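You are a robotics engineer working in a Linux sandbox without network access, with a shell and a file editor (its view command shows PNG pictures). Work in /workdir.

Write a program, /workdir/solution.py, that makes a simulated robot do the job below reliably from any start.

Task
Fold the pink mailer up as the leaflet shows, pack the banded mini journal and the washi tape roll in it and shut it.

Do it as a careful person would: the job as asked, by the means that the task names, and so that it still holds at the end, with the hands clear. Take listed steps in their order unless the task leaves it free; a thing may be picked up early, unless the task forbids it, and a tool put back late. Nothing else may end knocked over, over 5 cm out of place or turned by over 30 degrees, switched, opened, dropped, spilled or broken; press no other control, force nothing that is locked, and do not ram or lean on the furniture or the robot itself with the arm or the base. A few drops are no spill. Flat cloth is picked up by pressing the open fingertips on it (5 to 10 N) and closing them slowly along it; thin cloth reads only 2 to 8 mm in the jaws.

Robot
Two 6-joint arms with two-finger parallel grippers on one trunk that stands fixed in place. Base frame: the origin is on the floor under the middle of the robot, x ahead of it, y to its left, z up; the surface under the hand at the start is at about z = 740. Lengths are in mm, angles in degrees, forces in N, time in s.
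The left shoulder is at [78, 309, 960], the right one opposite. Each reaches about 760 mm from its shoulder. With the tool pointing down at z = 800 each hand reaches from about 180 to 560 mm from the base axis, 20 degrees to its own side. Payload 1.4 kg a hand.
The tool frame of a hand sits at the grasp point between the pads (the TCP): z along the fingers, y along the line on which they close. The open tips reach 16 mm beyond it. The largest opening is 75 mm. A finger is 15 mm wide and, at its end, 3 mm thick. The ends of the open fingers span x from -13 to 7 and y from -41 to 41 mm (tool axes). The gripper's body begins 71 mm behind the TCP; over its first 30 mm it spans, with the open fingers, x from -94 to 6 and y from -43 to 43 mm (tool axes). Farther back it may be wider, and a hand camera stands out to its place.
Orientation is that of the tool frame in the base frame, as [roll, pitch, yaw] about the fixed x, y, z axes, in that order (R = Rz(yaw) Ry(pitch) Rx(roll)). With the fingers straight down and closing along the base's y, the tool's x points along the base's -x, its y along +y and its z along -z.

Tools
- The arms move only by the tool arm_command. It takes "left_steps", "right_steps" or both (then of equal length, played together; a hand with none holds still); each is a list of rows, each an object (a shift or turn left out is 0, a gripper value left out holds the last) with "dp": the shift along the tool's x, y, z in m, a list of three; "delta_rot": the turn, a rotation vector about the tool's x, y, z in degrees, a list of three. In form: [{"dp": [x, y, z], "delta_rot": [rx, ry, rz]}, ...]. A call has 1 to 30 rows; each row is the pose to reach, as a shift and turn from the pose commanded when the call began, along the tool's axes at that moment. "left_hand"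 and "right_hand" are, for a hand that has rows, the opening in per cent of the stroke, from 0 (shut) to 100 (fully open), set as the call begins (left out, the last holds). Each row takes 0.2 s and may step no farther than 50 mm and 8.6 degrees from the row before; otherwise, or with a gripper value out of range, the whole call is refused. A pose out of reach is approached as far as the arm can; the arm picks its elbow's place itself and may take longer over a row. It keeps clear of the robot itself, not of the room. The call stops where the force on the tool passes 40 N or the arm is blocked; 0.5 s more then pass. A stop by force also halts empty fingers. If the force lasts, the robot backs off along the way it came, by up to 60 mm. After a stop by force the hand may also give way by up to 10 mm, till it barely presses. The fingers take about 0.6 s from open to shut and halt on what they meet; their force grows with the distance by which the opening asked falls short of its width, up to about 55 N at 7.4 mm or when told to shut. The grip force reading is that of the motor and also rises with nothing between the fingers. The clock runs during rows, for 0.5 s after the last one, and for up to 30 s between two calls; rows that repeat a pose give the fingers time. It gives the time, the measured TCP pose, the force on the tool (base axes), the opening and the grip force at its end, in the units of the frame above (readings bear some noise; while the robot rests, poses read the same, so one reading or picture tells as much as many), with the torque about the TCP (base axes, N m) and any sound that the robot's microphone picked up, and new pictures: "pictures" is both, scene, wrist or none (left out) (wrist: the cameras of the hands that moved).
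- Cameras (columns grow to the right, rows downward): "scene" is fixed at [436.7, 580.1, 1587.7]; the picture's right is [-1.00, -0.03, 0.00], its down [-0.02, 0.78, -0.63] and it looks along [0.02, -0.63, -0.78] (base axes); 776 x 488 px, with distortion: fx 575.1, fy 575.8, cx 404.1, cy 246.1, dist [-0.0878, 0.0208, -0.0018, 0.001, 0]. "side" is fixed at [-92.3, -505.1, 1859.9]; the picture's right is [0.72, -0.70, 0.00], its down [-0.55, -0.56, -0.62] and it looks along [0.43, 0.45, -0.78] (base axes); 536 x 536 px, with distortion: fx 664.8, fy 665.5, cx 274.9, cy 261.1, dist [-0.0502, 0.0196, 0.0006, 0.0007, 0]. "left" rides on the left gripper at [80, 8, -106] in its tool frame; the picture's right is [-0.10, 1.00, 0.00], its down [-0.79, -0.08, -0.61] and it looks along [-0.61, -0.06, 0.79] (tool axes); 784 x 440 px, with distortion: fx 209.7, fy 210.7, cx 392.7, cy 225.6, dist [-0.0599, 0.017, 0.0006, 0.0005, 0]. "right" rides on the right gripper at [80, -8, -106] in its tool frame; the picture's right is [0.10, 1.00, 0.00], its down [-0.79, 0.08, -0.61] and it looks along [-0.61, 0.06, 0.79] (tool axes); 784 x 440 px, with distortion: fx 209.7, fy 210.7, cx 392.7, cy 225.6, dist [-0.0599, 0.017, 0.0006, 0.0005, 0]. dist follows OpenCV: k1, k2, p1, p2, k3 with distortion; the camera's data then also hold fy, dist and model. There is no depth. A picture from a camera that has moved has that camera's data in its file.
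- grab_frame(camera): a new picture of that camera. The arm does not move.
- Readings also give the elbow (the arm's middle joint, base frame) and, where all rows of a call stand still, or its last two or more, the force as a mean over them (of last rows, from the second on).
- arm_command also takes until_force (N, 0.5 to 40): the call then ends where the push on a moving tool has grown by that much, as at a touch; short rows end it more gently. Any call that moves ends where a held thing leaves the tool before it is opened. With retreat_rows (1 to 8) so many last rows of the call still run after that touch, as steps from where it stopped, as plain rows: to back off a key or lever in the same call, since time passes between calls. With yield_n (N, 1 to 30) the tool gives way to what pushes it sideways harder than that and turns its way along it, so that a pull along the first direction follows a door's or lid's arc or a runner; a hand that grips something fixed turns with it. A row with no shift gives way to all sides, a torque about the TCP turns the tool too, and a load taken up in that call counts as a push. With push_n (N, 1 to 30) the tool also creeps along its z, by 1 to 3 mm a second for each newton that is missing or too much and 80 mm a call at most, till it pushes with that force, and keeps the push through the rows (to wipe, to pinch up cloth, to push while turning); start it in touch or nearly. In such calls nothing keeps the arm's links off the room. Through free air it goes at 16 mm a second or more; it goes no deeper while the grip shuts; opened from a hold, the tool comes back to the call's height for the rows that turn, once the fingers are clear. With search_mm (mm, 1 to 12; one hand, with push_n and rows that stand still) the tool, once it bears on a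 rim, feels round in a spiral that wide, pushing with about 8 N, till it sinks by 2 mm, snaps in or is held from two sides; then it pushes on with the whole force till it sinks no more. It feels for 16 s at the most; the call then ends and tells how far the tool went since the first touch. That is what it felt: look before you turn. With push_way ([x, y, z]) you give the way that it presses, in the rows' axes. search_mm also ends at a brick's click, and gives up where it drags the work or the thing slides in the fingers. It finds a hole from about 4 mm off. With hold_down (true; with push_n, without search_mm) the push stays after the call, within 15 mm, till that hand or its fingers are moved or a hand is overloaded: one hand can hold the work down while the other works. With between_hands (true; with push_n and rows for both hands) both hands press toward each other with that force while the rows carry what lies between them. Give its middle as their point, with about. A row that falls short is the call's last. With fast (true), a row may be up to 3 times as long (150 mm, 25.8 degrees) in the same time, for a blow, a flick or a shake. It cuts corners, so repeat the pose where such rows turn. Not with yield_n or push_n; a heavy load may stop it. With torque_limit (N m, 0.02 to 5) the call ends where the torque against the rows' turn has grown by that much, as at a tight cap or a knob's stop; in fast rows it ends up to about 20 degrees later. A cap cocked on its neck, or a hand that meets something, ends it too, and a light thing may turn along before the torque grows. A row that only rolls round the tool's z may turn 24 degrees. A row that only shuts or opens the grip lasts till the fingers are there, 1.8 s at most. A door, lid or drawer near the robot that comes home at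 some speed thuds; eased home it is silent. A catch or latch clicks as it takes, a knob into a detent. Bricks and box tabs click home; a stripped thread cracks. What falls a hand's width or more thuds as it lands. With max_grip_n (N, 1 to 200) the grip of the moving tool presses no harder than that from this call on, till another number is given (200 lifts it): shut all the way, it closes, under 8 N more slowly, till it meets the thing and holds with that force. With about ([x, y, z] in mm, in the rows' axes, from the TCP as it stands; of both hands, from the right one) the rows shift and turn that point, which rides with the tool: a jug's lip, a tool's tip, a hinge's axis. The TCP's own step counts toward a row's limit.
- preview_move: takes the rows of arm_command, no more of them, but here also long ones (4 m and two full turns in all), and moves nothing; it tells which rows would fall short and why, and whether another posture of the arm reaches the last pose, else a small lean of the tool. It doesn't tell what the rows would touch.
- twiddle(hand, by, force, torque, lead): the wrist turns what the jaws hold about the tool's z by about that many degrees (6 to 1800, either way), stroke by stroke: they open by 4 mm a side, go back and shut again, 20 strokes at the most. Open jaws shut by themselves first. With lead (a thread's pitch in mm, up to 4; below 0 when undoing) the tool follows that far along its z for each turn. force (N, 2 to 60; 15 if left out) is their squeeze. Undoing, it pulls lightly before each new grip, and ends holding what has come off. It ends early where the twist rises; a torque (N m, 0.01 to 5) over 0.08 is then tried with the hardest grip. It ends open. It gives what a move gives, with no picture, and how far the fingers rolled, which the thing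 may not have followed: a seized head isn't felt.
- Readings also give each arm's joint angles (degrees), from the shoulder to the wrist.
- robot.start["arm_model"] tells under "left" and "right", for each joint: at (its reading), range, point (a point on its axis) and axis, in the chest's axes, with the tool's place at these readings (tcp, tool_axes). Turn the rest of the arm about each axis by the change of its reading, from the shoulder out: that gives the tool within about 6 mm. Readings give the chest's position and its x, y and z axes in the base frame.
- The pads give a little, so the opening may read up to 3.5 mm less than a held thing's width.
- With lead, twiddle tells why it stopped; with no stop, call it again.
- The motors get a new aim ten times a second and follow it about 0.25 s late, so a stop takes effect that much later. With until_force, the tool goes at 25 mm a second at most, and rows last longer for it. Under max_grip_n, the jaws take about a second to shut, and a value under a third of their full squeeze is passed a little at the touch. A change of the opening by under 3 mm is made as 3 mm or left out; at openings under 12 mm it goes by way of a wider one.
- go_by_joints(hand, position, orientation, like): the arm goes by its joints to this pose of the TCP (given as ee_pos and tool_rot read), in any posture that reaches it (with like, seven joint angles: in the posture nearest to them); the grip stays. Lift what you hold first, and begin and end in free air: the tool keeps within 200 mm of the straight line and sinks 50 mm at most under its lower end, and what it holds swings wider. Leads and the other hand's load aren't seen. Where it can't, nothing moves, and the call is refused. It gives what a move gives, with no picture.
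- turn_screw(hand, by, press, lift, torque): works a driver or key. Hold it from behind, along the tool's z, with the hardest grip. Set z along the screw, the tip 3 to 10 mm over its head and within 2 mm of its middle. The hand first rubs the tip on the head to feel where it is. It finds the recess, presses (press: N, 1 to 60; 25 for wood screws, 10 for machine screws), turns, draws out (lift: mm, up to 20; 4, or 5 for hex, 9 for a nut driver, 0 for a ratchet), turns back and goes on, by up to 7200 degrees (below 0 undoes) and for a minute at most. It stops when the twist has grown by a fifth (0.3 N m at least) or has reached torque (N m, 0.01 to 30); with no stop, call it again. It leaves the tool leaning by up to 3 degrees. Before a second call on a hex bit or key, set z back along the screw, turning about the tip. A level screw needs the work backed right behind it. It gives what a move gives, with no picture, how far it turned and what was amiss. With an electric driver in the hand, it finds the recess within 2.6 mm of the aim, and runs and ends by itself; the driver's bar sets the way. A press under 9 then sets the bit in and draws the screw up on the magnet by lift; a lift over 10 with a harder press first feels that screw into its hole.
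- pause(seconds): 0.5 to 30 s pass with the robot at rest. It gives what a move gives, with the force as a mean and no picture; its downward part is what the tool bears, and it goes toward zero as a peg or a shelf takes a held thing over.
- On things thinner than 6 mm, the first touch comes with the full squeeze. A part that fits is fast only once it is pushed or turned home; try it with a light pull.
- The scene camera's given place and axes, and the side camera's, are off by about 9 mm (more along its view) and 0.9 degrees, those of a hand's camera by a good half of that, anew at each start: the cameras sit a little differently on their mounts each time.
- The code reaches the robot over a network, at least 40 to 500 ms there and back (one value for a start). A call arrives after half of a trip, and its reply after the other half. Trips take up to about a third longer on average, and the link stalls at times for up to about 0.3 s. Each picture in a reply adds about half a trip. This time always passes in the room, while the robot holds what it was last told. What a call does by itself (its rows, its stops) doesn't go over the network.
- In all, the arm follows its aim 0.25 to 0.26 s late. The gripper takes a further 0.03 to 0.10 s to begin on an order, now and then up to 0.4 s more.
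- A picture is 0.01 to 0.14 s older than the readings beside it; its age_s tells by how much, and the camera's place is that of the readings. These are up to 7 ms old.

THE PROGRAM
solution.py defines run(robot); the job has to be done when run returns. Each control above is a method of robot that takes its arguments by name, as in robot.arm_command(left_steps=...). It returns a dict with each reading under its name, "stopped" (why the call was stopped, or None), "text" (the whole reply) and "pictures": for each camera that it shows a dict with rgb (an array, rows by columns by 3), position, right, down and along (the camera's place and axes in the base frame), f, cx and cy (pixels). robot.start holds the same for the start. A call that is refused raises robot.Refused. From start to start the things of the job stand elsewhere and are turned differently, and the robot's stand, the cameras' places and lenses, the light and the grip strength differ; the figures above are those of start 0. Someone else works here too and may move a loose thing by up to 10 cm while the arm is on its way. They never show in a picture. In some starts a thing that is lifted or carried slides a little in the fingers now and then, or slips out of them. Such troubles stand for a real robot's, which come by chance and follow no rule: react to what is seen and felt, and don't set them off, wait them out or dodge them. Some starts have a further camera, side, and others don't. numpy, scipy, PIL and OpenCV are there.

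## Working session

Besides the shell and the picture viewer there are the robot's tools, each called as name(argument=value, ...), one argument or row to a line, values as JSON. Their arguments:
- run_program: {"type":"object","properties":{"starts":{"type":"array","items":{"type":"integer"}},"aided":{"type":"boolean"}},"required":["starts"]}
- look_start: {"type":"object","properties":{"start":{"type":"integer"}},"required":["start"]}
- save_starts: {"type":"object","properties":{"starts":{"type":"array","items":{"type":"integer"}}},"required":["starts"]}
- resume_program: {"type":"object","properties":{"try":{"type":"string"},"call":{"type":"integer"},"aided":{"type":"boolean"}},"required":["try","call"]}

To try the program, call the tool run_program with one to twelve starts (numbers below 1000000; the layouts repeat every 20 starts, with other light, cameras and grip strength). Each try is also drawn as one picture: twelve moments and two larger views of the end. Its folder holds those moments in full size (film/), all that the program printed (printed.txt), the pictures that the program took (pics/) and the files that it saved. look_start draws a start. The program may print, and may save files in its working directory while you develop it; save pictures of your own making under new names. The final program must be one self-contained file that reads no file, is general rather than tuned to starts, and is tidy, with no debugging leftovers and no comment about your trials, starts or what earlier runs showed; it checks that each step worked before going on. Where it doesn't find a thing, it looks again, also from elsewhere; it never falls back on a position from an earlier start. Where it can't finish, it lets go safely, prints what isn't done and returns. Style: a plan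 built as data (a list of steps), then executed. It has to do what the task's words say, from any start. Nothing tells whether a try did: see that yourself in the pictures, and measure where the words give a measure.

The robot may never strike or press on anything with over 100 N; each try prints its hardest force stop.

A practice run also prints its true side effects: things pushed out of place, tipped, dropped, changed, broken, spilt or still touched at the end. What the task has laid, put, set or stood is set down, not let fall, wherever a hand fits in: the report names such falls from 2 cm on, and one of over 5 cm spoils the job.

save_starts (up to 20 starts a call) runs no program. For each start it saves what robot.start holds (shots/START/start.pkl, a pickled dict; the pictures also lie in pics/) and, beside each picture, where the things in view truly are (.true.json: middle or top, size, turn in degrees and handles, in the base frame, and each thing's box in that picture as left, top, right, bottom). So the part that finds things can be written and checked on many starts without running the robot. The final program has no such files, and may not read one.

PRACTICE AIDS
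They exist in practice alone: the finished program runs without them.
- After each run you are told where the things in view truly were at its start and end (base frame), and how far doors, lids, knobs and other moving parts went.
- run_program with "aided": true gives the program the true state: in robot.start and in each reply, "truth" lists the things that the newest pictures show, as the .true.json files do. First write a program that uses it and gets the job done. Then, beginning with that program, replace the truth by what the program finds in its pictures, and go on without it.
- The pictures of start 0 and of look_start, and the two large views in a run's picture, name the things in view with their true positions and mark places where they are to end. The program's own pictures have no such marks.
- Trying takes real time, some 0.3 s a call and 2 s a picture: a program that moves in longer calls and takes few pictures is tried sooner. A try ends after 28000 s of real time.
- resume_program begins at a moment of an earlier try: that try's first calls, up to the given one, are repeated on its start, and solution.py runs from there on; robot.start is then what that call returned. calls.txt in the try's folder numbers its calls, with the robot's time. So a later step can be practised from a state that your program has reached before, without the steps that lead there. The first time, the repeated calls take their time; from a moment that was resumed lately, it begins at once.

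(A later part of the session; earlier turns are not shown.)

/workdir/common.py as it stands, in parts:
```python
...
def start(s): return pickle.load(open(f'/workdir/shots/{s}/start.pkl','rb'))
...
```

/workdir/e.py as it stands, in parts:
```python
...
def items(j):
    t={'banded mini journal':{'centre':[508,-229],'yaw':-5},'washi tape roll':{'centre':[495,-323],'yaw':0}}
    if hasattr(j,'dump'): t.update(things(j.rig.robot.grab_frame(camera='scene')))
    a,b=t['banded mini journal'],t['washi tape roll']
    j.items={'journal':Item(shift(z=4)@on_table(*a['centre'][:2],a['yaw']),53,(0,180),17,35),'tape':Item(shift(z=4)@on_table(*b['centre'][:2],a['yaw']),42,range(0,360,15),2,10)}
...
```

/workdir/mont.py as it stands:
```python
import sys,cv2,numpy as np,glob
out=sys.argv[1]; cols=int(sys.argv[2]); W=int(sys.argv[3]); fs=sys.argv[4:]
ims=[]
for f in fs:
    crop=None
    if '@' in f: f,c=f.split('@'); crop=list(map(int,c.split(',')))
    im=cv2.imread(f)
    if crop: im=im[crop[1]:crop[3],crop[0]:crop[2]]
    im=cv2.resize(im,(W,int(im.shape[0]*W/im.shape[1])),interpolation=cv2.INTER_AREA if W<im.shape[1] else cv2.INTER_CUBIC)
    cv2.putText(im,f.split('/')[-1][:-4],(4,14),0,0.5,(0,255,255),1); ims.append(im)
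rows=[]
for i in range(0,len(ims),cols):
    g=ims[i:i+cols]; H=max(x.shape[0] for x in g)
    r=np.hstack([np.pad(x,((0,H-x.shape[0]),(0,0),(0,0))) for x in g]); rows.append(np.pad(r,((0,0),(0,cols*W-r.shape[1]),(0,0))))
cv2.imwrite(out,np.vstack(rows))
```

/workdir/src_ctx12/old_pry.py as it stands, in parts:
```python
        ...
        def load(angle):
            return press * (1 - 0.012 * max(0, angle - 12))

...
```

```bash
cd /workdir; cat dry.py l3.py l4.py ol.py; ls shots shots/0 shots/0/pics; cat shots/0/pics/000_scene.true.json | head -c 2500
```

```text
"""kinematic dry run: python3 dry.py plan.py [first [last]]"""
import sys
exec(open('/workdir/ol.py').read())
class Fake:
    def __init__(s):
        s.start={'text':'','stopped':None}
        for h,p in (('left',[285,430,1004]),('right',[378,-224,952])): s.start.update({h+'_ee_pos':p,h+'_tool_rot':[180,0,180],h+'_width':75,h+'_contact_force':[0,0,0]})
LAY=pickle.load(open('/workdir/layouts.pkl','rb'))
LEAF={2:((608,370),(536,-47)),5:((591,413),(558,12)),19:((555,393),(698,-12)),10:((433,468),(690,134)),6:((652,311),(579,-98))}
def obstacles(n):
    if n is None: return {}
    L=LAY[n]; g=lambda a,b,z:np.array([(x,y,h) for x in np.linspace(-a,a,1+int(a/2)) for y in np.linspace(-b,b,1+int(b/2)) for h in z])
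    t=g(21,21,(4,12,20)); O={'board':apply(on_table(*L['board']),g(50,90,(1,4))),'items':np.vstack([apply(on_table(*L['journal']),g(26.5,37,(4,12,20))),apply(on_table(*L['tape'],0),t[np.hypot(*t[:,:2].T)<21.5])])}
    if n in LEAF:
        a,b=np.array(LEAF[n],float); u=(a-b)/np.linalg.norm(a-b); w=np.r_[np.array([u[1],-u[0]])*cos(59),sin(59)]
        O['leaflet']=np.array([np.r_[b+(a-b)*k,741]+w*h for k in np.linspace(0,1,60) for h in np.linspace(0,297,40)])
    return {k:cKDTree(v) for k,v in O.items()}
class DryRig(Rig):
    def wait(s,t): s.time+=t
    def learn_lag(s,h,gain=0): return 0
    def move(s,paths,speed=100,spin=30,dwell=0,width=None,**o):
        n=max(map(len,paths.values())); rows=s.rows({h:p+p[-1:]*(n-len(p)) for h,p in paths.items()},speed,spin); F=frames(s.job.box)
        n=len(next(iter(rows.values()))); s.time+=0.2*(n+dwell)+0.9; s.calls+=1; s.clicks+=1; fn=[f.function for f in __import__('inspect').stack()[1:5] if f.function not in ('go','travel','<lambda>')][0]
        for k in range(n):
            for h,r in rows.items():
                a=s[h]; a.command,a.aim,a.push=r[k]; a.q=a.joints(a.aim,a.push)
                if width is not None: a.width=width
            if k%2 and k<n-1: continue
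            sh={h:arm_shape(h,inverse(h,s[h].command)[0],s[h].width) for h in HANDS}
            s.trace.append((s.job.box,sh,{h:s[h].aim for h in rows}))
            s.note('apart',(np.linalg.norm(sh['left'][:,None,:3]-sh['right'][:,:3],axis=2)-sh['right'][:,3]-sh['left'][:,3:]).min(),fn)
            for h in rows:
                a=s[h]; q,sp=inverse(h,a.aim); qc=inverse(h,a.order(a.aim,a.push))[0]; m=np.minimum(np.minimum(q,qc)-JOINT_LOW,JOINT_HIGH-np.maximum(q,qc))
                s.note(h[0]+'J',m.min(),'J%d %s'%(m.argmin()+1,fn)); s.note(h[0]+'reach',sp,fn); s.note('beam',(off_beam(sh[h][:,:3])-sh[h][:,3]).min(),h[0]+' '+fn)
                c=np.vstack([arm_shape(h,q,a.width),np.c_[apply(a.aim,fine(a.width)[:,:3]),fine(a.width)[:,3]]]); c=c[np.linalg.norm(c[:,:3]-apply(a.aim,TIP),axis=1)>30+a.width/2]
                for k_,t_ in s.job.obst.items():
                    if fn not in ('pack','pick','carry') or k_=='leaflet': s.note(k_,(t_.query(c[:,:3])[0]-c[:,3]).min(),h[0]+' '+fn)
                    if s.job.grips and fn=='bring': s.note(k_+'-box',t_.query(s.job.state_now(h).dots())[0].min()-1.5,fn)
                s.note('table',(c[:,2]-c[:,3]-TABLE).min(),h[0]+' '+fn)
                if fn not in ('bring','lead_flap') and not (h in s.job.grips):
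                    d=[(dist(F[i:i+1],c[:,:3],i)-c[:,3]).min() if not (fn in SKIP and any(w in NM[i] for w in SKIP[fn]) and (h in NM[i] or ' ' not in NM[i])) else 99 for i in range(len(NM))]
                    s.note(h[0]+'box',min(d),NM[int(np.argmin(d))]+' '+fn+' at %s w%.0f'%(apply(inv(s.job.box.frame)@a.aim,TIP).round().astype(int),a.width))
        return True
    def note(s,k,v,w):
        if k not in s.m or v<s.m[k][0]: s.m[k]=(v,w)
SKIP={'poke_ear':['ear'],'scoop':['inner','top'],'stand_wall':['outer','inner','top'],'roll_wall':['outer','inner','top'],'seat_tab':['outer','inner','top'],'fold_wing':['wing'],'shut_lid':['lid','flap','wing'],'bend_tuck':['flap']}
def dist(F,P,i=None):
    L=np.einsum('kji,knj->kni',F[:,:3,:3],P[None]-F[:,None,:3,3]); c=np.clip(np.round(L[...,:2]+200),0,399).astype(int)
    return np.hypot(DT[(np.arange(len(F)) if i is None else np.array([i]))[:,None],c[...,1],c[...,0]],L[...,2]).min(0)-1.5
class DryJob(Job):
    def state_now(s,h):
        if h not in s.grips: return s.box
        n,g=s.grips[h]; return Mailer(s.rig[h].aim@inv(s.box.panel(n)@g)@s.box.frame,s.box.angles) if len(s.grips)==1 else s.box
    def __init__(s,place,layout=None):
        s.obst=obstacles(layout)
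        s.rig=DryRig(Fake()); s.rig.job=s; s.rig.time=0; s.rig.calls=0; s.rig.m={}; s.rig.trace=[]; s.box=Mailer(on_table(*place)); s.grips={}
    def require(s,*a): pass
    def peek(s,*a,**k): pass
    def look(s,*a,**k): pass
    def mark(s,*a): pass
LIM={'apart':15,'lJ':6,'rJ':6,'lreach':12,'rreach':12,'beam':6,'table':4,'lbox':5,'rbox':5,'board':6,'items':10,'leaflet':12,'board-box':3,'items-box':8,'leaflet-box':10}
def dry(steps,place=(390,70,-108),first=None,last=None,j=None,quiet=False):
    j=j or DryJob(place); on=first is None
    for n,f in steps:
        j.rig.m={}; on|=n==first
        if not on: j.rig.trace=[]
        try: f(j)
        except Trouble as e: print(n,'TROUBLE',e); break
        if on and not quiet: print('%-8s %4.0fs'%(n,j.rig.time),'; '.join('%s %.0f (%s)'%(k,v,w) for k,(v,w) in j.rig.m.items() if v<LIM[k]))
        if n==last: break
    return j
def from_state(run,n):
    box,d=state(run,n); j=DryJob((0,0,0)); j.box=box; j.__dict__.update(d['more'])
    for h in HANDS:
        a=j.rig[h]; a.aim,a.push,a.width=d[h]['aim'],d[h]['push'],d[h]['width']; a.q=a.joints(a.aim,a.push); a.command=a.order(a.aim,a.push)
    return j
def part(steps,first,last=None):
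    N=[n for n,_ in steps]; return steps[N.index(first):N.index(last)+1 if last else None]
if __name__=='__main__':
    exec(open(sys.argv[1]).read())
    if len(sys.argv)>2 and '_start' in sys.argv[2]: j=dry(part(STEPS,*sys.argv[4:]),j=from_state(sys.argv[2],int(sys.argv[3])))
    else: j=dry(STEPS,(390,70,-108),*sys.argv[2:])
    print(j.rig.calls,'calls')
import sys; sys.argv=['x']
exec(open('dry.py').read().split("if __name__")[0]); exec(open('plan.py').read())
import io,contextlib
for n in range(20):
    for h in HANDS:
        j=DryJob(LAY[n]['mailer'],n); o=OTHER[h]; e=''
        with contextlib.redirect_stdout(io.StringIO()):
          try: j.pin_floor(o,10*SIDE[o],-10,force=15); j.scoop(h); j.break_top(h)
          except Trouble as x: e=str(x)
        print(n,h[0],e,'; '.join('%s %.0f (%s)'%(k,v,w[:14]) for k,(v,w) in j.rig.m.items() if v<LIM[k] and 'box' not in k))
import sys; sys.argv=['x']
exec(open('dry.py').read().split("if __name__")[0])
for n in range(20):
    O=obstacles(n); out=[]
    for x,yaw in ((375,-90),(390,-80),(400,-90),(360,-100)):
      for y in range(190,330,5):
        B=Mailer(on_table(x,y,yaw)); C=B.hinge('right inner')@shift(y=-3.5); T=C@tip_at((25,60.4+8,-2),rot(z=-12)@upright(83,18,1),-22)
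        f=fine(44); f[:,:3]=apply(T,f[:,:3]); D=B.folded({'back':85,'front':85}).dots()
        if min(min((O[k].query(f[:,:3])[0]-f[:,3]).min(),O[k].query(D)[0].min()) for k in ('board','items'))>8: break
      out.append(y)
    B=Mailer(on_table(400,92,-87)).folded({k:90 for k in CREASES if 'wing' not in k and k not in('lid','flap')})
    print(n,out,'P2 gap %.0f'%O['board'].query(B.dots())[0].min(),end=' | ')
import pickle,time,itertools
for _f in ('a_core','b_model','d_skills'): exec(open('/workdir/src/%s.py'%_f).read())
np.set_printoptions(precision=1, suppress=True, linewidth=200)
def state(run,n):
    d=pickle.load(open('/workdir/runs/%s/st_%d.pkl'%(run,n),'rb')); return Mailer(d['frame'],d['angles']),d
NM=list(PANELS); DT=[]
for n in NM:
    m=np.ones((420,400),np.uint8); cv2.fillPoly(m,[np.round(CORNERS[n][:,:2]+200).astype(np.int32)],0); DT.append(cv2.distanceTransform(m,cv2.DIST_L2,5))
DT=np.array(DT)
def dist(F,P):
    L=np.einsum('kji,knj->kni',F[:,:3,:3],P[None]-F[:,None,:3,3]); c=np.clip(np.round(L[...,:2]+200),0,399).astype(int)
    return np.hypot(DT[np.arange(len(F))[:,None],c[...,1],c[...,0]],L[...,2]).min(0)-1.5
def fine(width):
    b=[]
    for z in np.arange(14,-34,-3.):
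        back=np.interp(-z,[-14,-7,0,11,22,33],[-2,-11,-20,-35,-50,-98]); r=np.interp(-z,[-14,-7,0,11,22,33],[3,4,5,8,12,15])/2
        for x in np.linspace(back+r,7-r,2+int((7-back)/5)): b+=[(x,s*(width/2+r),z-r+2,r) for s in (-1,1)]
    return np.array(b)
def room(hand,T,F,width=0,other=None,skip=0):
    q=inverse(hand,T)[0]; b=arm_shape(hand,q,width); f=fine(width); f[:,:3]=apply(T,f[:,:3]); c=np.vstack([b,f]); c=c[np.linalg.norm(c[:,:3]-apply(T,TIP),axis=1)>skip]
    r=[(dist(F,c[:,:3])-c[:,3]).min(),(c[:,2]-c[:,3]-TABLE).min(),leeway(hand,[T])]
    if other is not None: r.append((np.linalg.norm(b[:,None,:3]-other[:,:3],axis=2)-other[:,3]-b[:,3:]).min())
    return np.array(r)
def frames(b): P=b.panels(); return np.array([P[n] for n in NM])
def search(hand,cases,other=None,width=0,H=range(-30,181,15),L=range(0,81,10),S=range(-180,180,20),top=4,wts=(1,1,0.7,0.3),skip=0):
    trees=[frames(b) for b,_ in cases]; out=[]
    for h,l,s in itertools.product(H,L,S):
        Ts=[tip_at(p,rot(z=place_of(b.frame)[2])@leaning(hand,h,l,s)) for b,p in cases]
        if leeway(hand,Ts)<2: continue
        r=np.min([room(hand,T,t,width,other,skip) for T,t in zip(Ts,trees)],0); out.append(((r*wts[:len(r)]).min(),(h,l,s),r))
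    out.sort(key=lambda x:-x[0])
    for o in out[:top]: print('  %.1f'%o[0],o[1],o[2])
def margins(hand,T,F,width=0,other=None,skip=14,push=None):
    q,sp=inverse(hand,T); b=arm_shape(hand,q,width); f=fine(width); f[:,:3]=apply(T,f[:,:3]); c=np.vstack([b,f]); c=c[np.linalg.norm(c[:,:3]-apply(T,TIP),axis=1)>skip]
    far=np.linalg.norm(c[:,:3]-apply(T,TIP),axis=1); need=np.clip((far-10)/60,0.15,1)
    r=[((dist(F,c[:,:3])-c[:,3])/need).min(),((c[:,2]-c[:,3]-TABLE)/need).min(),min((q-JOINT_LOW).min(),(JOINT_HIGH-q).min())*1.2,sp/2,(off_beam(b[:,:3])-b[:,3]).min()*0.7]
    r.append(99 if other is None else (np.linalg.norm(b[:,None,:3]-other[:,:3],axis=2)-other[:,3]-b[:,3:]).min()*0.4)
    return np.array(r)
def optimise(f,starts,step,n=250,cap=14,seed=0):
    rng=np.random.default_rng(seed); out=[]
    def sc(x): r=f(x); return -np.log(np.exp(-np.minimum(r,cap+10)/3).sum())*3,r
    for x in starts:
        x=np.array(x,float); v,r=sc(x)
        for k in range(n):
            y=x+rng.normal(size=len(x))*step*(rng.random(len(x))<0.45)*(1-0.75*k/n); w,q=sc(y)
            if w>v: x,v,r=y,w,q
        out.append((v,x,r))
    for v,x,r in sorted(out,key=lambda o:-o[0]): print('  %.1f'%v,x.round().astype(int),r.reshape(-1,6).min(0) if r.size%6==0 else r)
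def arm_at(h,T,w=0): return arm_shape(h,inverse(h,T)[0],w)
shots:
0
1
10
11
12
13
14
15
16
17
18
19
2
3
4
5
6
7
8
9

shots/0:
pics
start.pkl

shots/0/pics:
000_left.json
000_left.png
000_left.true.json
000_right.json
000_right.png
000_right.true.json
000_scene.json
000_scene.png
000_scene.true.json
000_side.json
000_side.png
000_side.true.json
{"time_s": 0.0, "things": [{"name": "pink mailer", "centre": [390.0, 70.0, 741.0], "size": [176.0, 103.0, 3.0], "yaw": -108.0, "tilt": 0, "foot_top_z": [740.0, 743.0], "box": [396, 273, 487, 376]}, {"name": "banded mini journal", "centre": [508.0, -229.0, 752.0], "size": [53.0, 74.0, 16.0], "yaw": -5.0, "tilt": 0, "foot_top_z": [744.0, 760.0], "box": [367, 172, 398, 206]}, {"name": "pink mailer inside", "top": [394.0, 69.0, 743.0], "size": [132.0, 76.0], "yaw": -108.0}, {"name": "washi tape roll", "centre": [495.0, -323.0, 752.0], "size": [42.0, 42.0, 16.0], "yaw": 171.0, "tilt": 0, "foot_top_z": [744.0, 760.0], "box": [381, 147, 401, 166]}, {"name": "order board", "centre": [503.0, -269.0, 742.0], "size": [100.0, 180.0, 4.0], "yaw": -9.0, "tilt": 0, "foot_top_z": [740.0, 744.0], "box": [352, 146, 417, 214]}, {"name": "pink mailer right inner wall", "centre": [333.0, -102.0, 741.0], "handles": [[327.0, -122.0, 741.0]], "moves": "turns", "axis": [-0.95, 0.31, 0.0], "pivot": [342.0, -75.0, 741.0], "now": -0.0, "shut_open": [90.0, 0.0], "box": [444, 225, 501, 260]}, {"name": "pink mailer right wall top", "centre": [343.0, -72.0, 741.0], "moves": "turns", "axis": [-0.95, 0.31, 0.0], "pivot": [344.0, -69.0, 741.0], "now": -0.0, "shut_open": [90.0, 0.0], "box": [443, 247, 494, 263]}, {"name": "pink mailer right back ear", "centre": [431.0, -57.0, 741.0], "handles": [[422.0, -72.0, 741.0]], "moves": "turns", "axis": [-0.95, 0.31, 0.0], "pivot":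 [441.0, -36.0, 741.0], "now": 0.0, "shut_open": [90.0, 0.0], "box": [401, 249, 436, 274]}, {"name": "pink mailer right outer wall", "centre": [353.0, -42.0, 741.0], "moves": "turns", "axis": [-0.95, 0.31, 0.0], "pivot": [362.0, -14.0, 741.0], "now": -0.0, "shut_open": [90.0, 0.0], "box": [431, 249, 496, 289]}, {"name": "pink mailer right lid wing", "centre": [511.0, -73.0, 741.0], "handles": [[514.0, -96.0, 741.0]], "moves": "turns", "axis": [-0.95, 0.31, 0.0], "pivot": [516.0, -53.0, 741.0], "now": 0.0, "shut_open": [90.0, 0.0], "box": [351, 238, 398, 269]}, {"name": "pink mailer right front ear", "centre": [281.0, -7.0, 741.0], "handles": [[280.0, -24.0, 741.0]], "moves": "turns", "axis": [-0.95, 0.31, 0.0], "pivot": [286.0, 15.0, 741.0], "now": -0.0, "shut_open": [90.0, 0.0], "box": [488, 270, 520, 299]}, {"name": "pink mailer left front ear", "centre": [349.0, 197.0, 741.0], "handles": [[358.0, 212.0, 741.0]], "moves": "turns", "axis": [0.95, -0.31, 0.0], "pivot": [340.0, 176.0, 741.0], "now": -0.0, "shut_open": [90.0,
```

```bash
cd /workdir; python3 mont.py v/m.png 2 776 shots/0/pics/000_scene.png shots/0/pics/000_left.png shots/0/pics/000_right.png shots/0/pics/000_side.png; python3 mont.py v/m2.png 4 388 $(for i in 1 2 3 4 5 6 7 8 9 10 11 12 13 14 15 16 17 18 19; do echo shots/$i/pics/000_scene.png; done); python3 - <<'E'
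import pickle
for s in range(20):
    d=pickle.load(open('shots/%d/start.pkl'%s,'rb')); p=d['pictures']
    print(s,list(p),[round(x) for x in p['scene']['position']],p['scene']['rgb'].shape[:2],round(p['scene']['f']),'side',([round(x) for x in p['side']['position']],p['side']['rgb'].shape[:2],round(p['side']['f'])) if 'side' in p else '',p['left']['rgb'].shape[:2],round(p['left']['f']),[round(x) for x in d['left_ee_pos']],[round(x) for x in d['right_ee_pos']])
E
```

```text
0 ['scene', 'right', 'left', 'side'] [437, 580, 1588] (488, 776) 575 side ([-92, -505, 1860], (536, 536), 665) (440, 784) 210 [285, 431, 1004] [378, -224, 952]
1 ['scene', 'right', 'left', 'side'] [12, 887, 1710] (488, 776) 628 side ([-801, 1142, 2283], (536, 536), 685) (440, 784) 210 [327, 223, 981] [292, -419, 951]
2 ['scene', 'right', 'left', 'side'] [179, 980, 1692] (488, 776) 628 side ([795, -347, 1467], (536, 536), 460) (440, 784) 210 [353, 176, 952] [258, -80, 1008]
3 ['scene', 'right', 'left', 'side'] [219, 623, 1402] (488, 776) 628 side ([705, -484, 1625], (536, 536), 482) (440, 784) 210 [272, -6, 954] [309, -290, 1005]
4 ['scene', 'right', 'left', 'side'] [95, 949, 1615] (488, 776) 628 side ([745, 564, 1423], (536, 536), 518) (440, 784) 210 [263, 73, 1016] [236, -493, 1022]
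5 ['scene', 'right', 'left', 'side'] [157, 1100, 1513] (488, 776) 628 side ([-429, 1263, 1703], (536, 536), 685) (440, 784) 210 [328, 223, 994] [292, -414, 977]
6 ['scene', 'right', 'left', 'side'] [294, 703, 1496] (488, 776) 574 side ([822, 248, 1616], (536, 536), 536) (440, 784) 210 [304, 253, 1012] [302, -393, 951]
7 ['scene', 'right', 'left', 'side'] [-72, 904, 1676] (488, 776) 628 side ([-387, 1554, 2212], (536, 536), 685) (440, 784) 210 [344, 201, 952] [280, -436, 951]
8 ['scene', 'right', 'left', 'side'] [-130, 922, 1639] (488, 776) 628 side ([824, 699, 1330], (536, 536), 543) (440, 784) 210 [328, 219, 991] [256, -89, 998]
9 ['scene', 'right', 'left', 'side'] [185, 661, 1545] (488, 776) 628 side ([794, 471, 1545], (536, 536), 524) (440, 784) 210 [318, 239, 987] [264, -65, 976]
10 ['scene', 'right', 'left', 'side'] [962, 72, 1627] (488, 776) 617 side ([163, -158, 2167], (536, 536), 685) (440, 784) 210 [296, 155, 1020] [339, -513, 953]
11 ['scene', 'right', 'left', 'side'] [82, 674, 1324] (488, 776) 612 side ([-173, 1277, 1689], (536, 536), 685) (440, 784) 210 [320, 92, 953] [312, -241, 978]
12 ['scene', 'right', 'left', 'side'] [129, 669, 1557] (488, 776) 576 side ([-80, 1189, 2055], (536, 536), 685) (440, 784) 210 [340, 204, 953] [288, -421, 950]
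13 ['scene', 'right', 'left', 'side'] [818, 340, 1574] (488, 776) 481 side ([-172, 973, 2148], (536, 536), 685) (440, 784) 210 [310, 114, 953] [307, -131, 953]
14 ['scene', 'right', 'left', 'side'] [56, 1037, 1548] (488, 776) 628 side ([-241, 1742, 2022], (536, 536), 685) (440, 784) 210 [303, 143, 989] [323, -76, 953]
15 ['scene', 'right', 'left', 'side'] [-30, 784, 1352] (488, 776) 598 side ([820, 724, 1352], (536, 536), 523) (440, 784) 210 [294, 262, 952] [268, -45, 952]
16 ['scene', 'right', 'left', 'side'] [168, 679, 1477] (488, 776) 628 side ([788, -269, 1539], (536, 536), 429) (440, 784) 210 [336, 206, 953] [326, -78, 953]
17 ['scene', 'right', 'left', 'side'] [173, 642, 1543] (488, 776) 548 side ([-434, 836, 2066], (536, 536), 685) (440, 784) 210 [349, 188, 953] [324, -82, 952]
18 ['scene', 'right', 'left', 'side'] [32, 542, 1473] (488, 776) 575 side ([676, 584, 1473], (536, 536), 550) (440, 784) 210 [283, 179, 997] [319, -88, 953]
19 ['scene', 'right', 'left', 'side'] [179, 816, 1470] (488, 776) 574 side ([155, -9, 1775], (536, 536), 452) (440, 784) 210 [306, 254, 946] [272, -24, 953]
```

View /workdir/v/m.png

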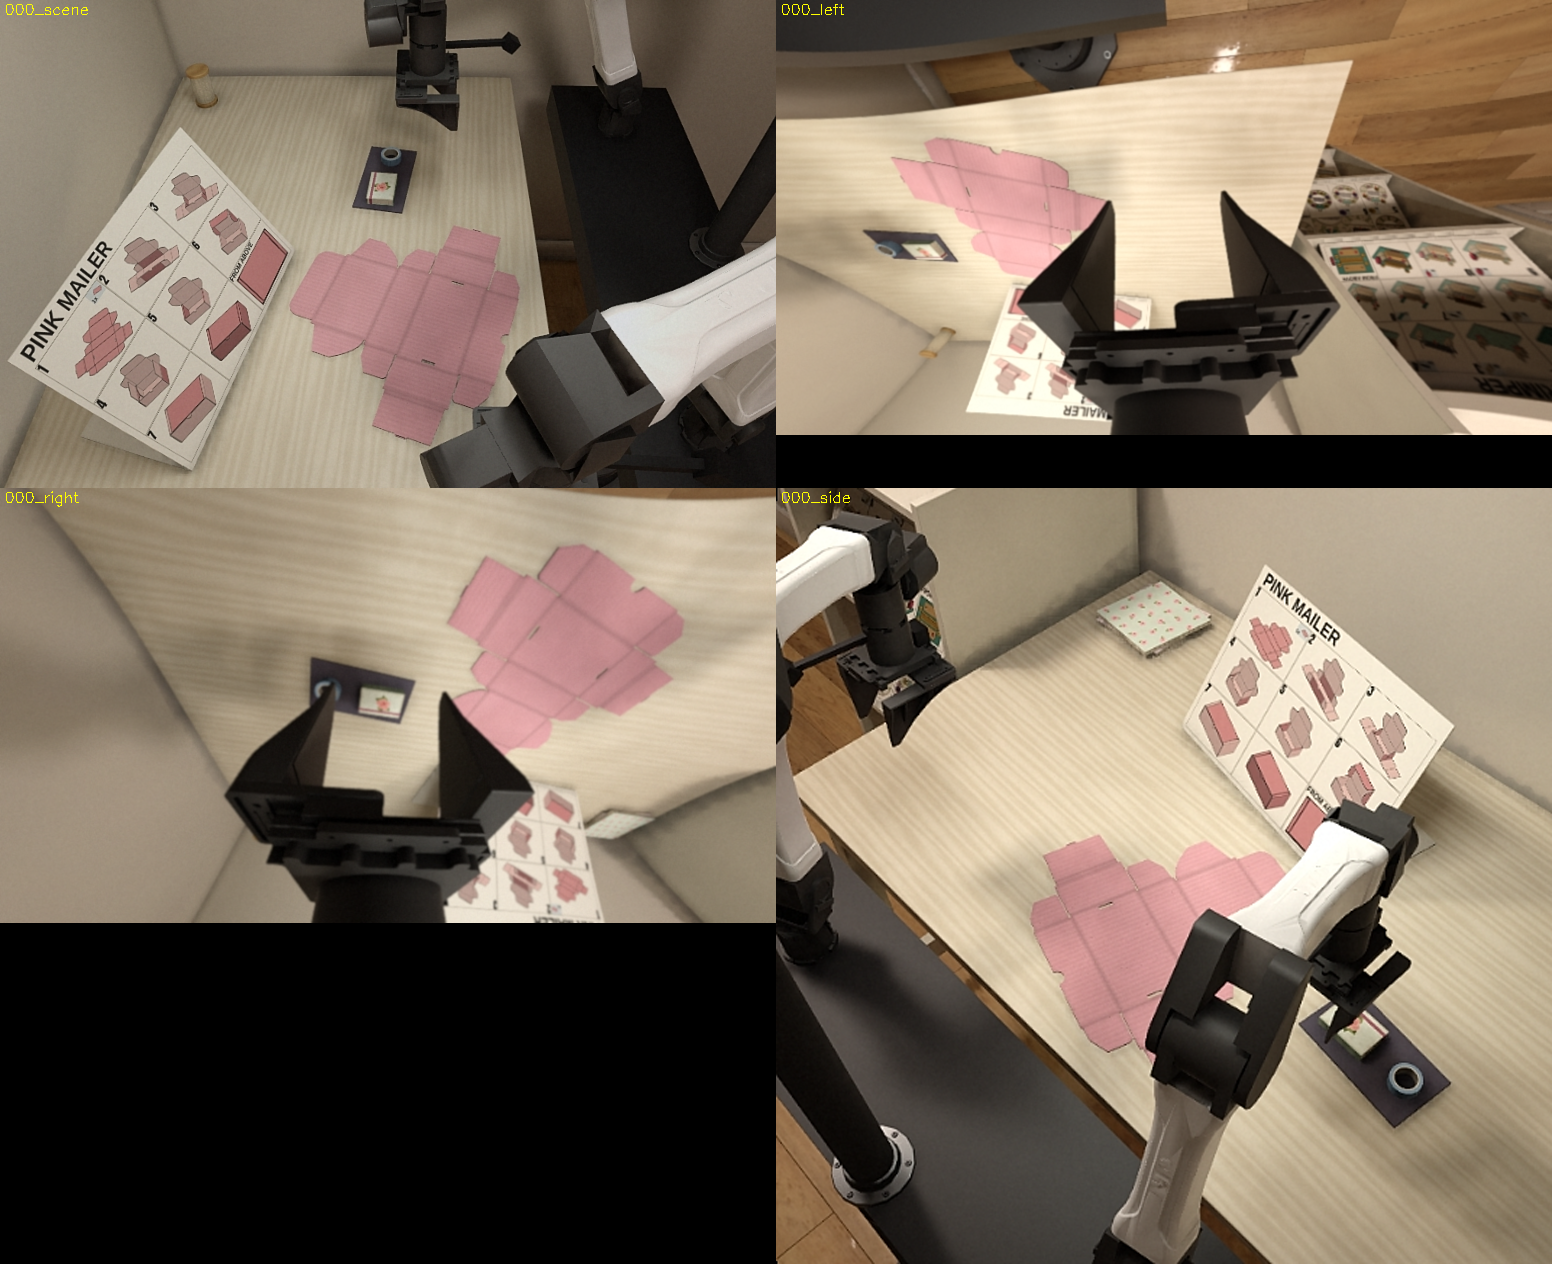

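View /workdir/v/m2.png

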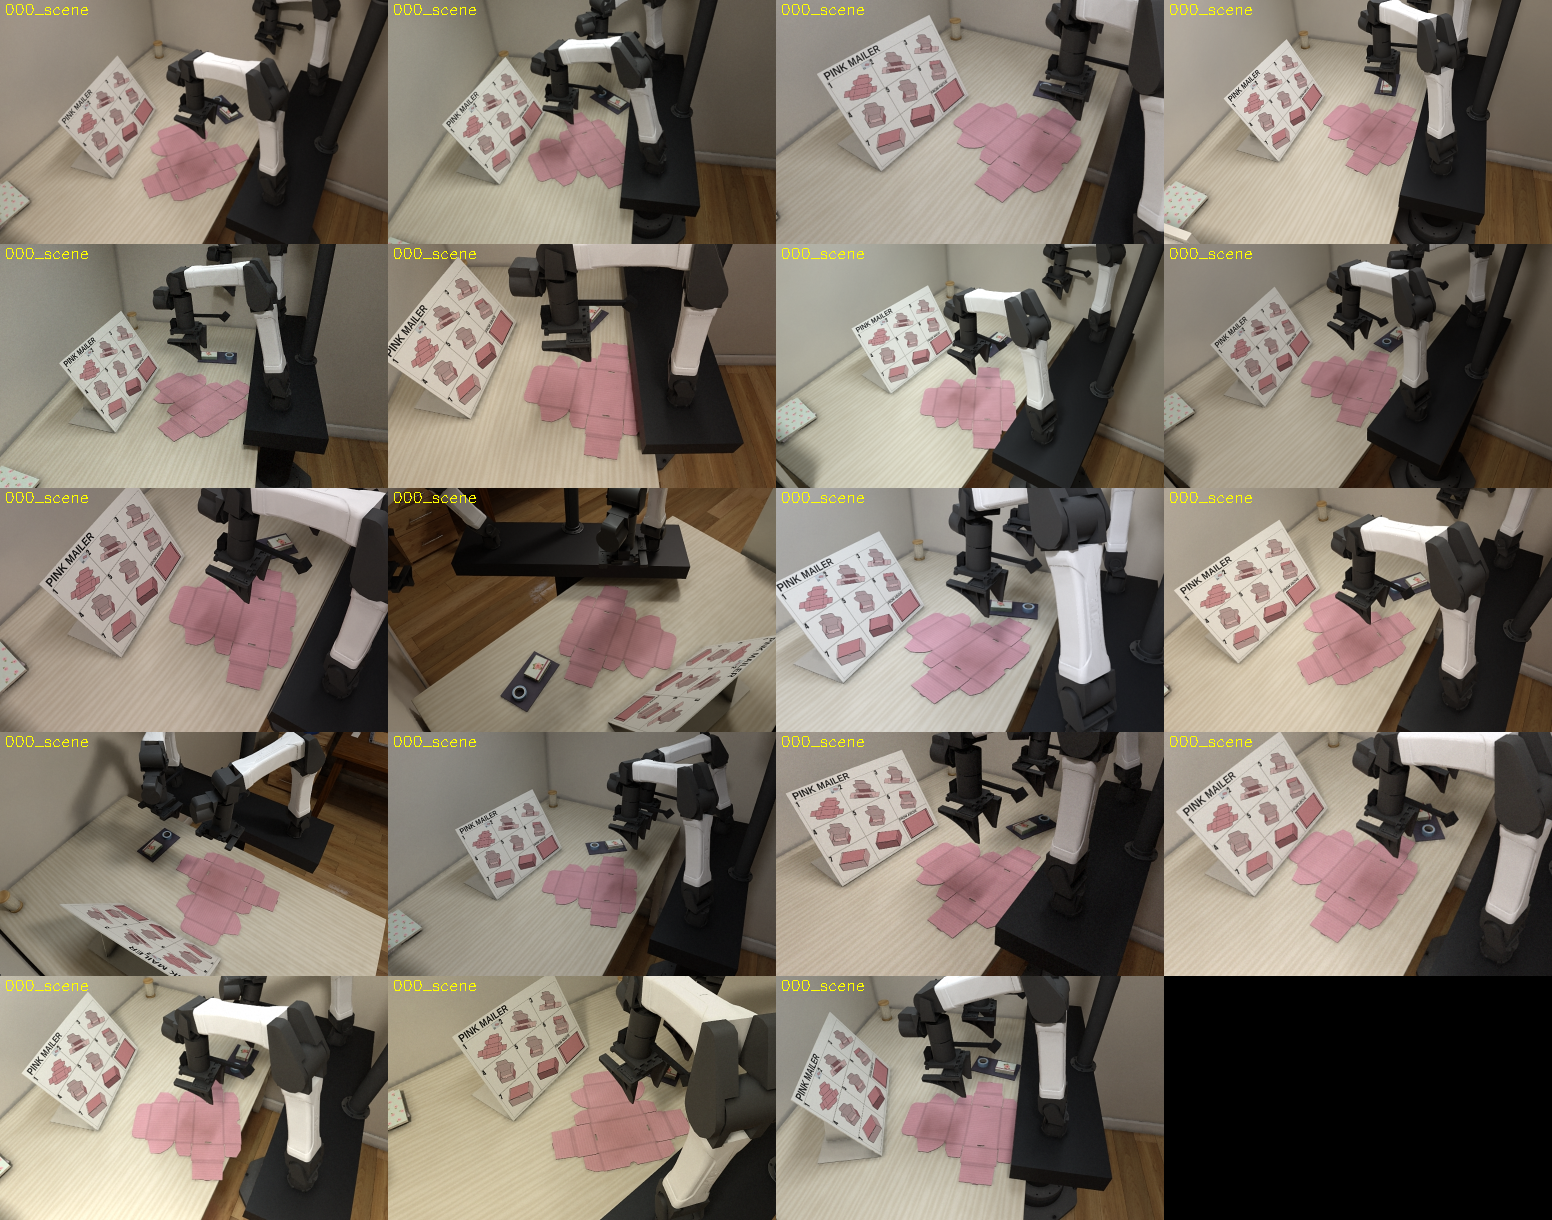

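```bash
cd /workdir; cat c3.py | head -40; cat e24.py | head -40; python3 - <<'E'
import pickle
d=pickle.load(open('shots/3/start.pkl','rb')); print(list(d)); print({k:(v if k!='rgb' else v.shape) for k,v in d['pictures']['left'].items()}); print(d['text'][:1500])
E
ls runs/113_start0 runs/113_start0/pics | head -30
```

```text
from c2 import *
for s in (0,13):
  D,_=pickle.load(open('cal%d.pkl'%s,'rb'))
  for h in HANDS:
    d=[x for x in D if x['hand']==h]
    # hysteresis: compare revisits
    out=[]
    for a,b in zip(d,d[1:]):
        if a['way']==1 and b['way']==-1:
            eye=inv(a['reading'])@a['given']
            qa=inverse(h,a['true']@inv(eye))[0]-a['q']; qb=inverse(h,b['true']@inv(eye))[0]-b['q']
            out.append(np.r_[qa-qb,a['q']-b['q']])
    print(s,h,'revisit d(err)',np.median(out,0)[:6],'d(q)',np.median(out,0)[6:],'sd',np.std(out,0)[:6])
D,_=pickle.load(open('cal0.pkl','rb'))
for h in ('left',):
    d=[x for x in D if x['hand']==h]; eye=inv(d[0]['reading'])@d[0]['given']@shift(-1.4,1.1,2.3)@rot(-.12,.3,.48)
    prev=None
    for x in d:
        if x['way']: prev=x['q']; continue
        e=inverse(h,x['true']@inv(eye))[0]-x['q']
        print(x['q'].round().astype(int),e,'%.2f'%(x['good']/x['n']), '' if prev is None else np.sign(x['q']-prev)[0], np.sqrt(np.diag(x['cov']))[:3]); prev=x['q']
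def run(robot):
    j=DevJob(robot); rng=np.random.default_rng(1); out=[]
    for h in HANDS: j.rig[h].zero=np.zeros(6); j.rig[h].aim=j.rig[h].pose
    eye={}
    for h in HANDS:
        p=robot.start['pictures'][h]; C=shift(*p['position']); C[:3,:3]=np.array([p['right'],p['down'],p['along']]).T; eye[h]=inv(j.rig[h].reading)@C
    D=j.box.dots()[::7]; home={h:j.rig[h].aim for h in HANDS}
    home['right']=shift(330,-330,900)@DOWN; j.reach('right',home['right'])
    for h in HANDS:
        poses=[]
        while len(poses)<36:
            p=[rng.uniform(270,470),rng.uniform(-60,330) if h=='left' else rng.uniform(-120,240),rng.uniform(790,900)]
            T=tip_at(p,rot(z=-93)@leaning(h,rng.uniform(-10,130),rng.uniform(0,58),rng.uniform(-130,60)))
            if leeway(h,[T])<6: continue
            b=hand_shape(75); 
            if (apply(T,b[:,:3])[:,2]-b[:,3]).min()<785: continue
            c=apply(inv(T@eye[h]),D); u=c[:,:2]/np.maximum(c[:,2:],1); ok=(c[:,2]>30)&(abs(u[:,0])<1.8)&(abs(u[:,1])<1)&~((abs(u[:,0])<.55)&(u[:,1]>0))
            if ok.mean()>0.62: poses.append(T)
        qs=[inverse(h,T)[0] for T in poses]; order=[]; q=j.rig[h].q
        left=list(range(len(poses)))
        while left:
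            k=min(left,key=lambda k:np.abs(qs[k]-q).max()); left.remove(k); order.append(k); q=qs[k]
        for n,k in enumerate(order):
            ways=[None] if n%6 else [None,1,-1]
            for w in ways:
                try:
                    if w: j.go(h,forward(h,qs[k]+w*np.array([3,-2,-2,5,5,6]))[0],poses[k],dwell=1)
                    else: j.reach(h,poses[k],75 if n%3 else 20); j.go(h,poses[k],dwell=1)
                except Trouble as e: print(e); continue
                r=j.rig.robot.grab_frame(camera=h); a=j.rig[h]
                out.append(dict(hand=h,q=a.q,reading=a.reading,command=a.command,width=a.width,force=a.force,torque=a.torque,pic=r['pictures'][h],way=w,joints=j.rig.reply[h+'_joint angles']))
        j.reach(h,shift(z=0)@home[h] if h=='right' else shift(250,480,900)@DOWN)
    pickle.dump((things(robot.start)['pink mailer'],out),open('cal.pkl','wb')); print(len(out))
['stopped', 'text', 'time', 'left_ee_pos', 'left_tool_rot', 'left_contact_force', 'left_torque', 'left_width', 'left_finger_force', 'left_joint angles', 'left_elbow', 'right_ee_pos', 'right_tool_rot', 'right_contact_force', 'right_torque', 'right_width', 'right_finger_force', 'right_joint angles', 'right_elbow', 'chest position', 'chest axes', 'pictures', 'arm_model']
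{'position': array([ 192.1,    2.4, 1060. ]), 'right': array([ 0.0997,  0.995 , -0.0151]), 'down': array([ 0.7914, -0.0701,  0.6073]), 'along': array([ 0.6031, -0.0726, -0.7943]), 'f': 209.7, 'cx': 392.7, 'cy': 225.6, 'fy': 210.7, 'dist': array([-0.0599,  0.017 ,  0.0006,  0.0005,  0.    ]), 'model': 'radial', 'age_s': 0.123, 'rgb': (440, 784, 3)}
time: 0.0
left_ee_pos: [271.6, -6.4, 954.0]
left_tool_rot: [-179.2, -0.3, 179.8]
left_contact_force: [0.3, 0.2, 1.0]
left_torque: [-0.01, -0.01, 0.01]
left_width: 74.9
left_finger_force: 0.1
left_joint angles: [49.8, 28.3, 0.0, 75.1, 76.2, 89.3, 49.7]
left_elbow: [154.2, 189.0, 1191.9]
right_ee_pos: [308.9, -289.5, 1004.8]
right_tool_rot: [179.6, 0.2, 180.0]
right_contact_force: [-0.1, 0.4, -0.7]
right_torque: [-0.02, -0.01, -0.01]
right_width: 74.9
right_finger_force: 0.0
right_joint angles: [1.8, 4.6, 0.0, 94.1, 81.1, 89.6, 1.8]
right_elbow: [100.9, -299.0, 1223.1]
chest position: [0.0, -0.1, 960.1]
chest axes: [[1.0, 0.0, 0.0], [0.0, 1.0, 0.0], [0.0, 0.0, 1.0]]
runs/113_start0:
calls.txt
film
film.png
pics
printed.txt
solution.py
st_491.pkl
st_527.pkl
st_543.pkl

runs/113_start0/pics:
515_scene.json
515_scene.png
517_scene.json
517_scene.png
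522_scene.json
522_scene.png
524_scene.json
524_scene.png
526_scene.json
526_scene.png
528_scene.json
528_scene.png
530_scene.json
530_scene.png
532_scene.json
532_scene.png
534_scene.json
534_scene.png
```

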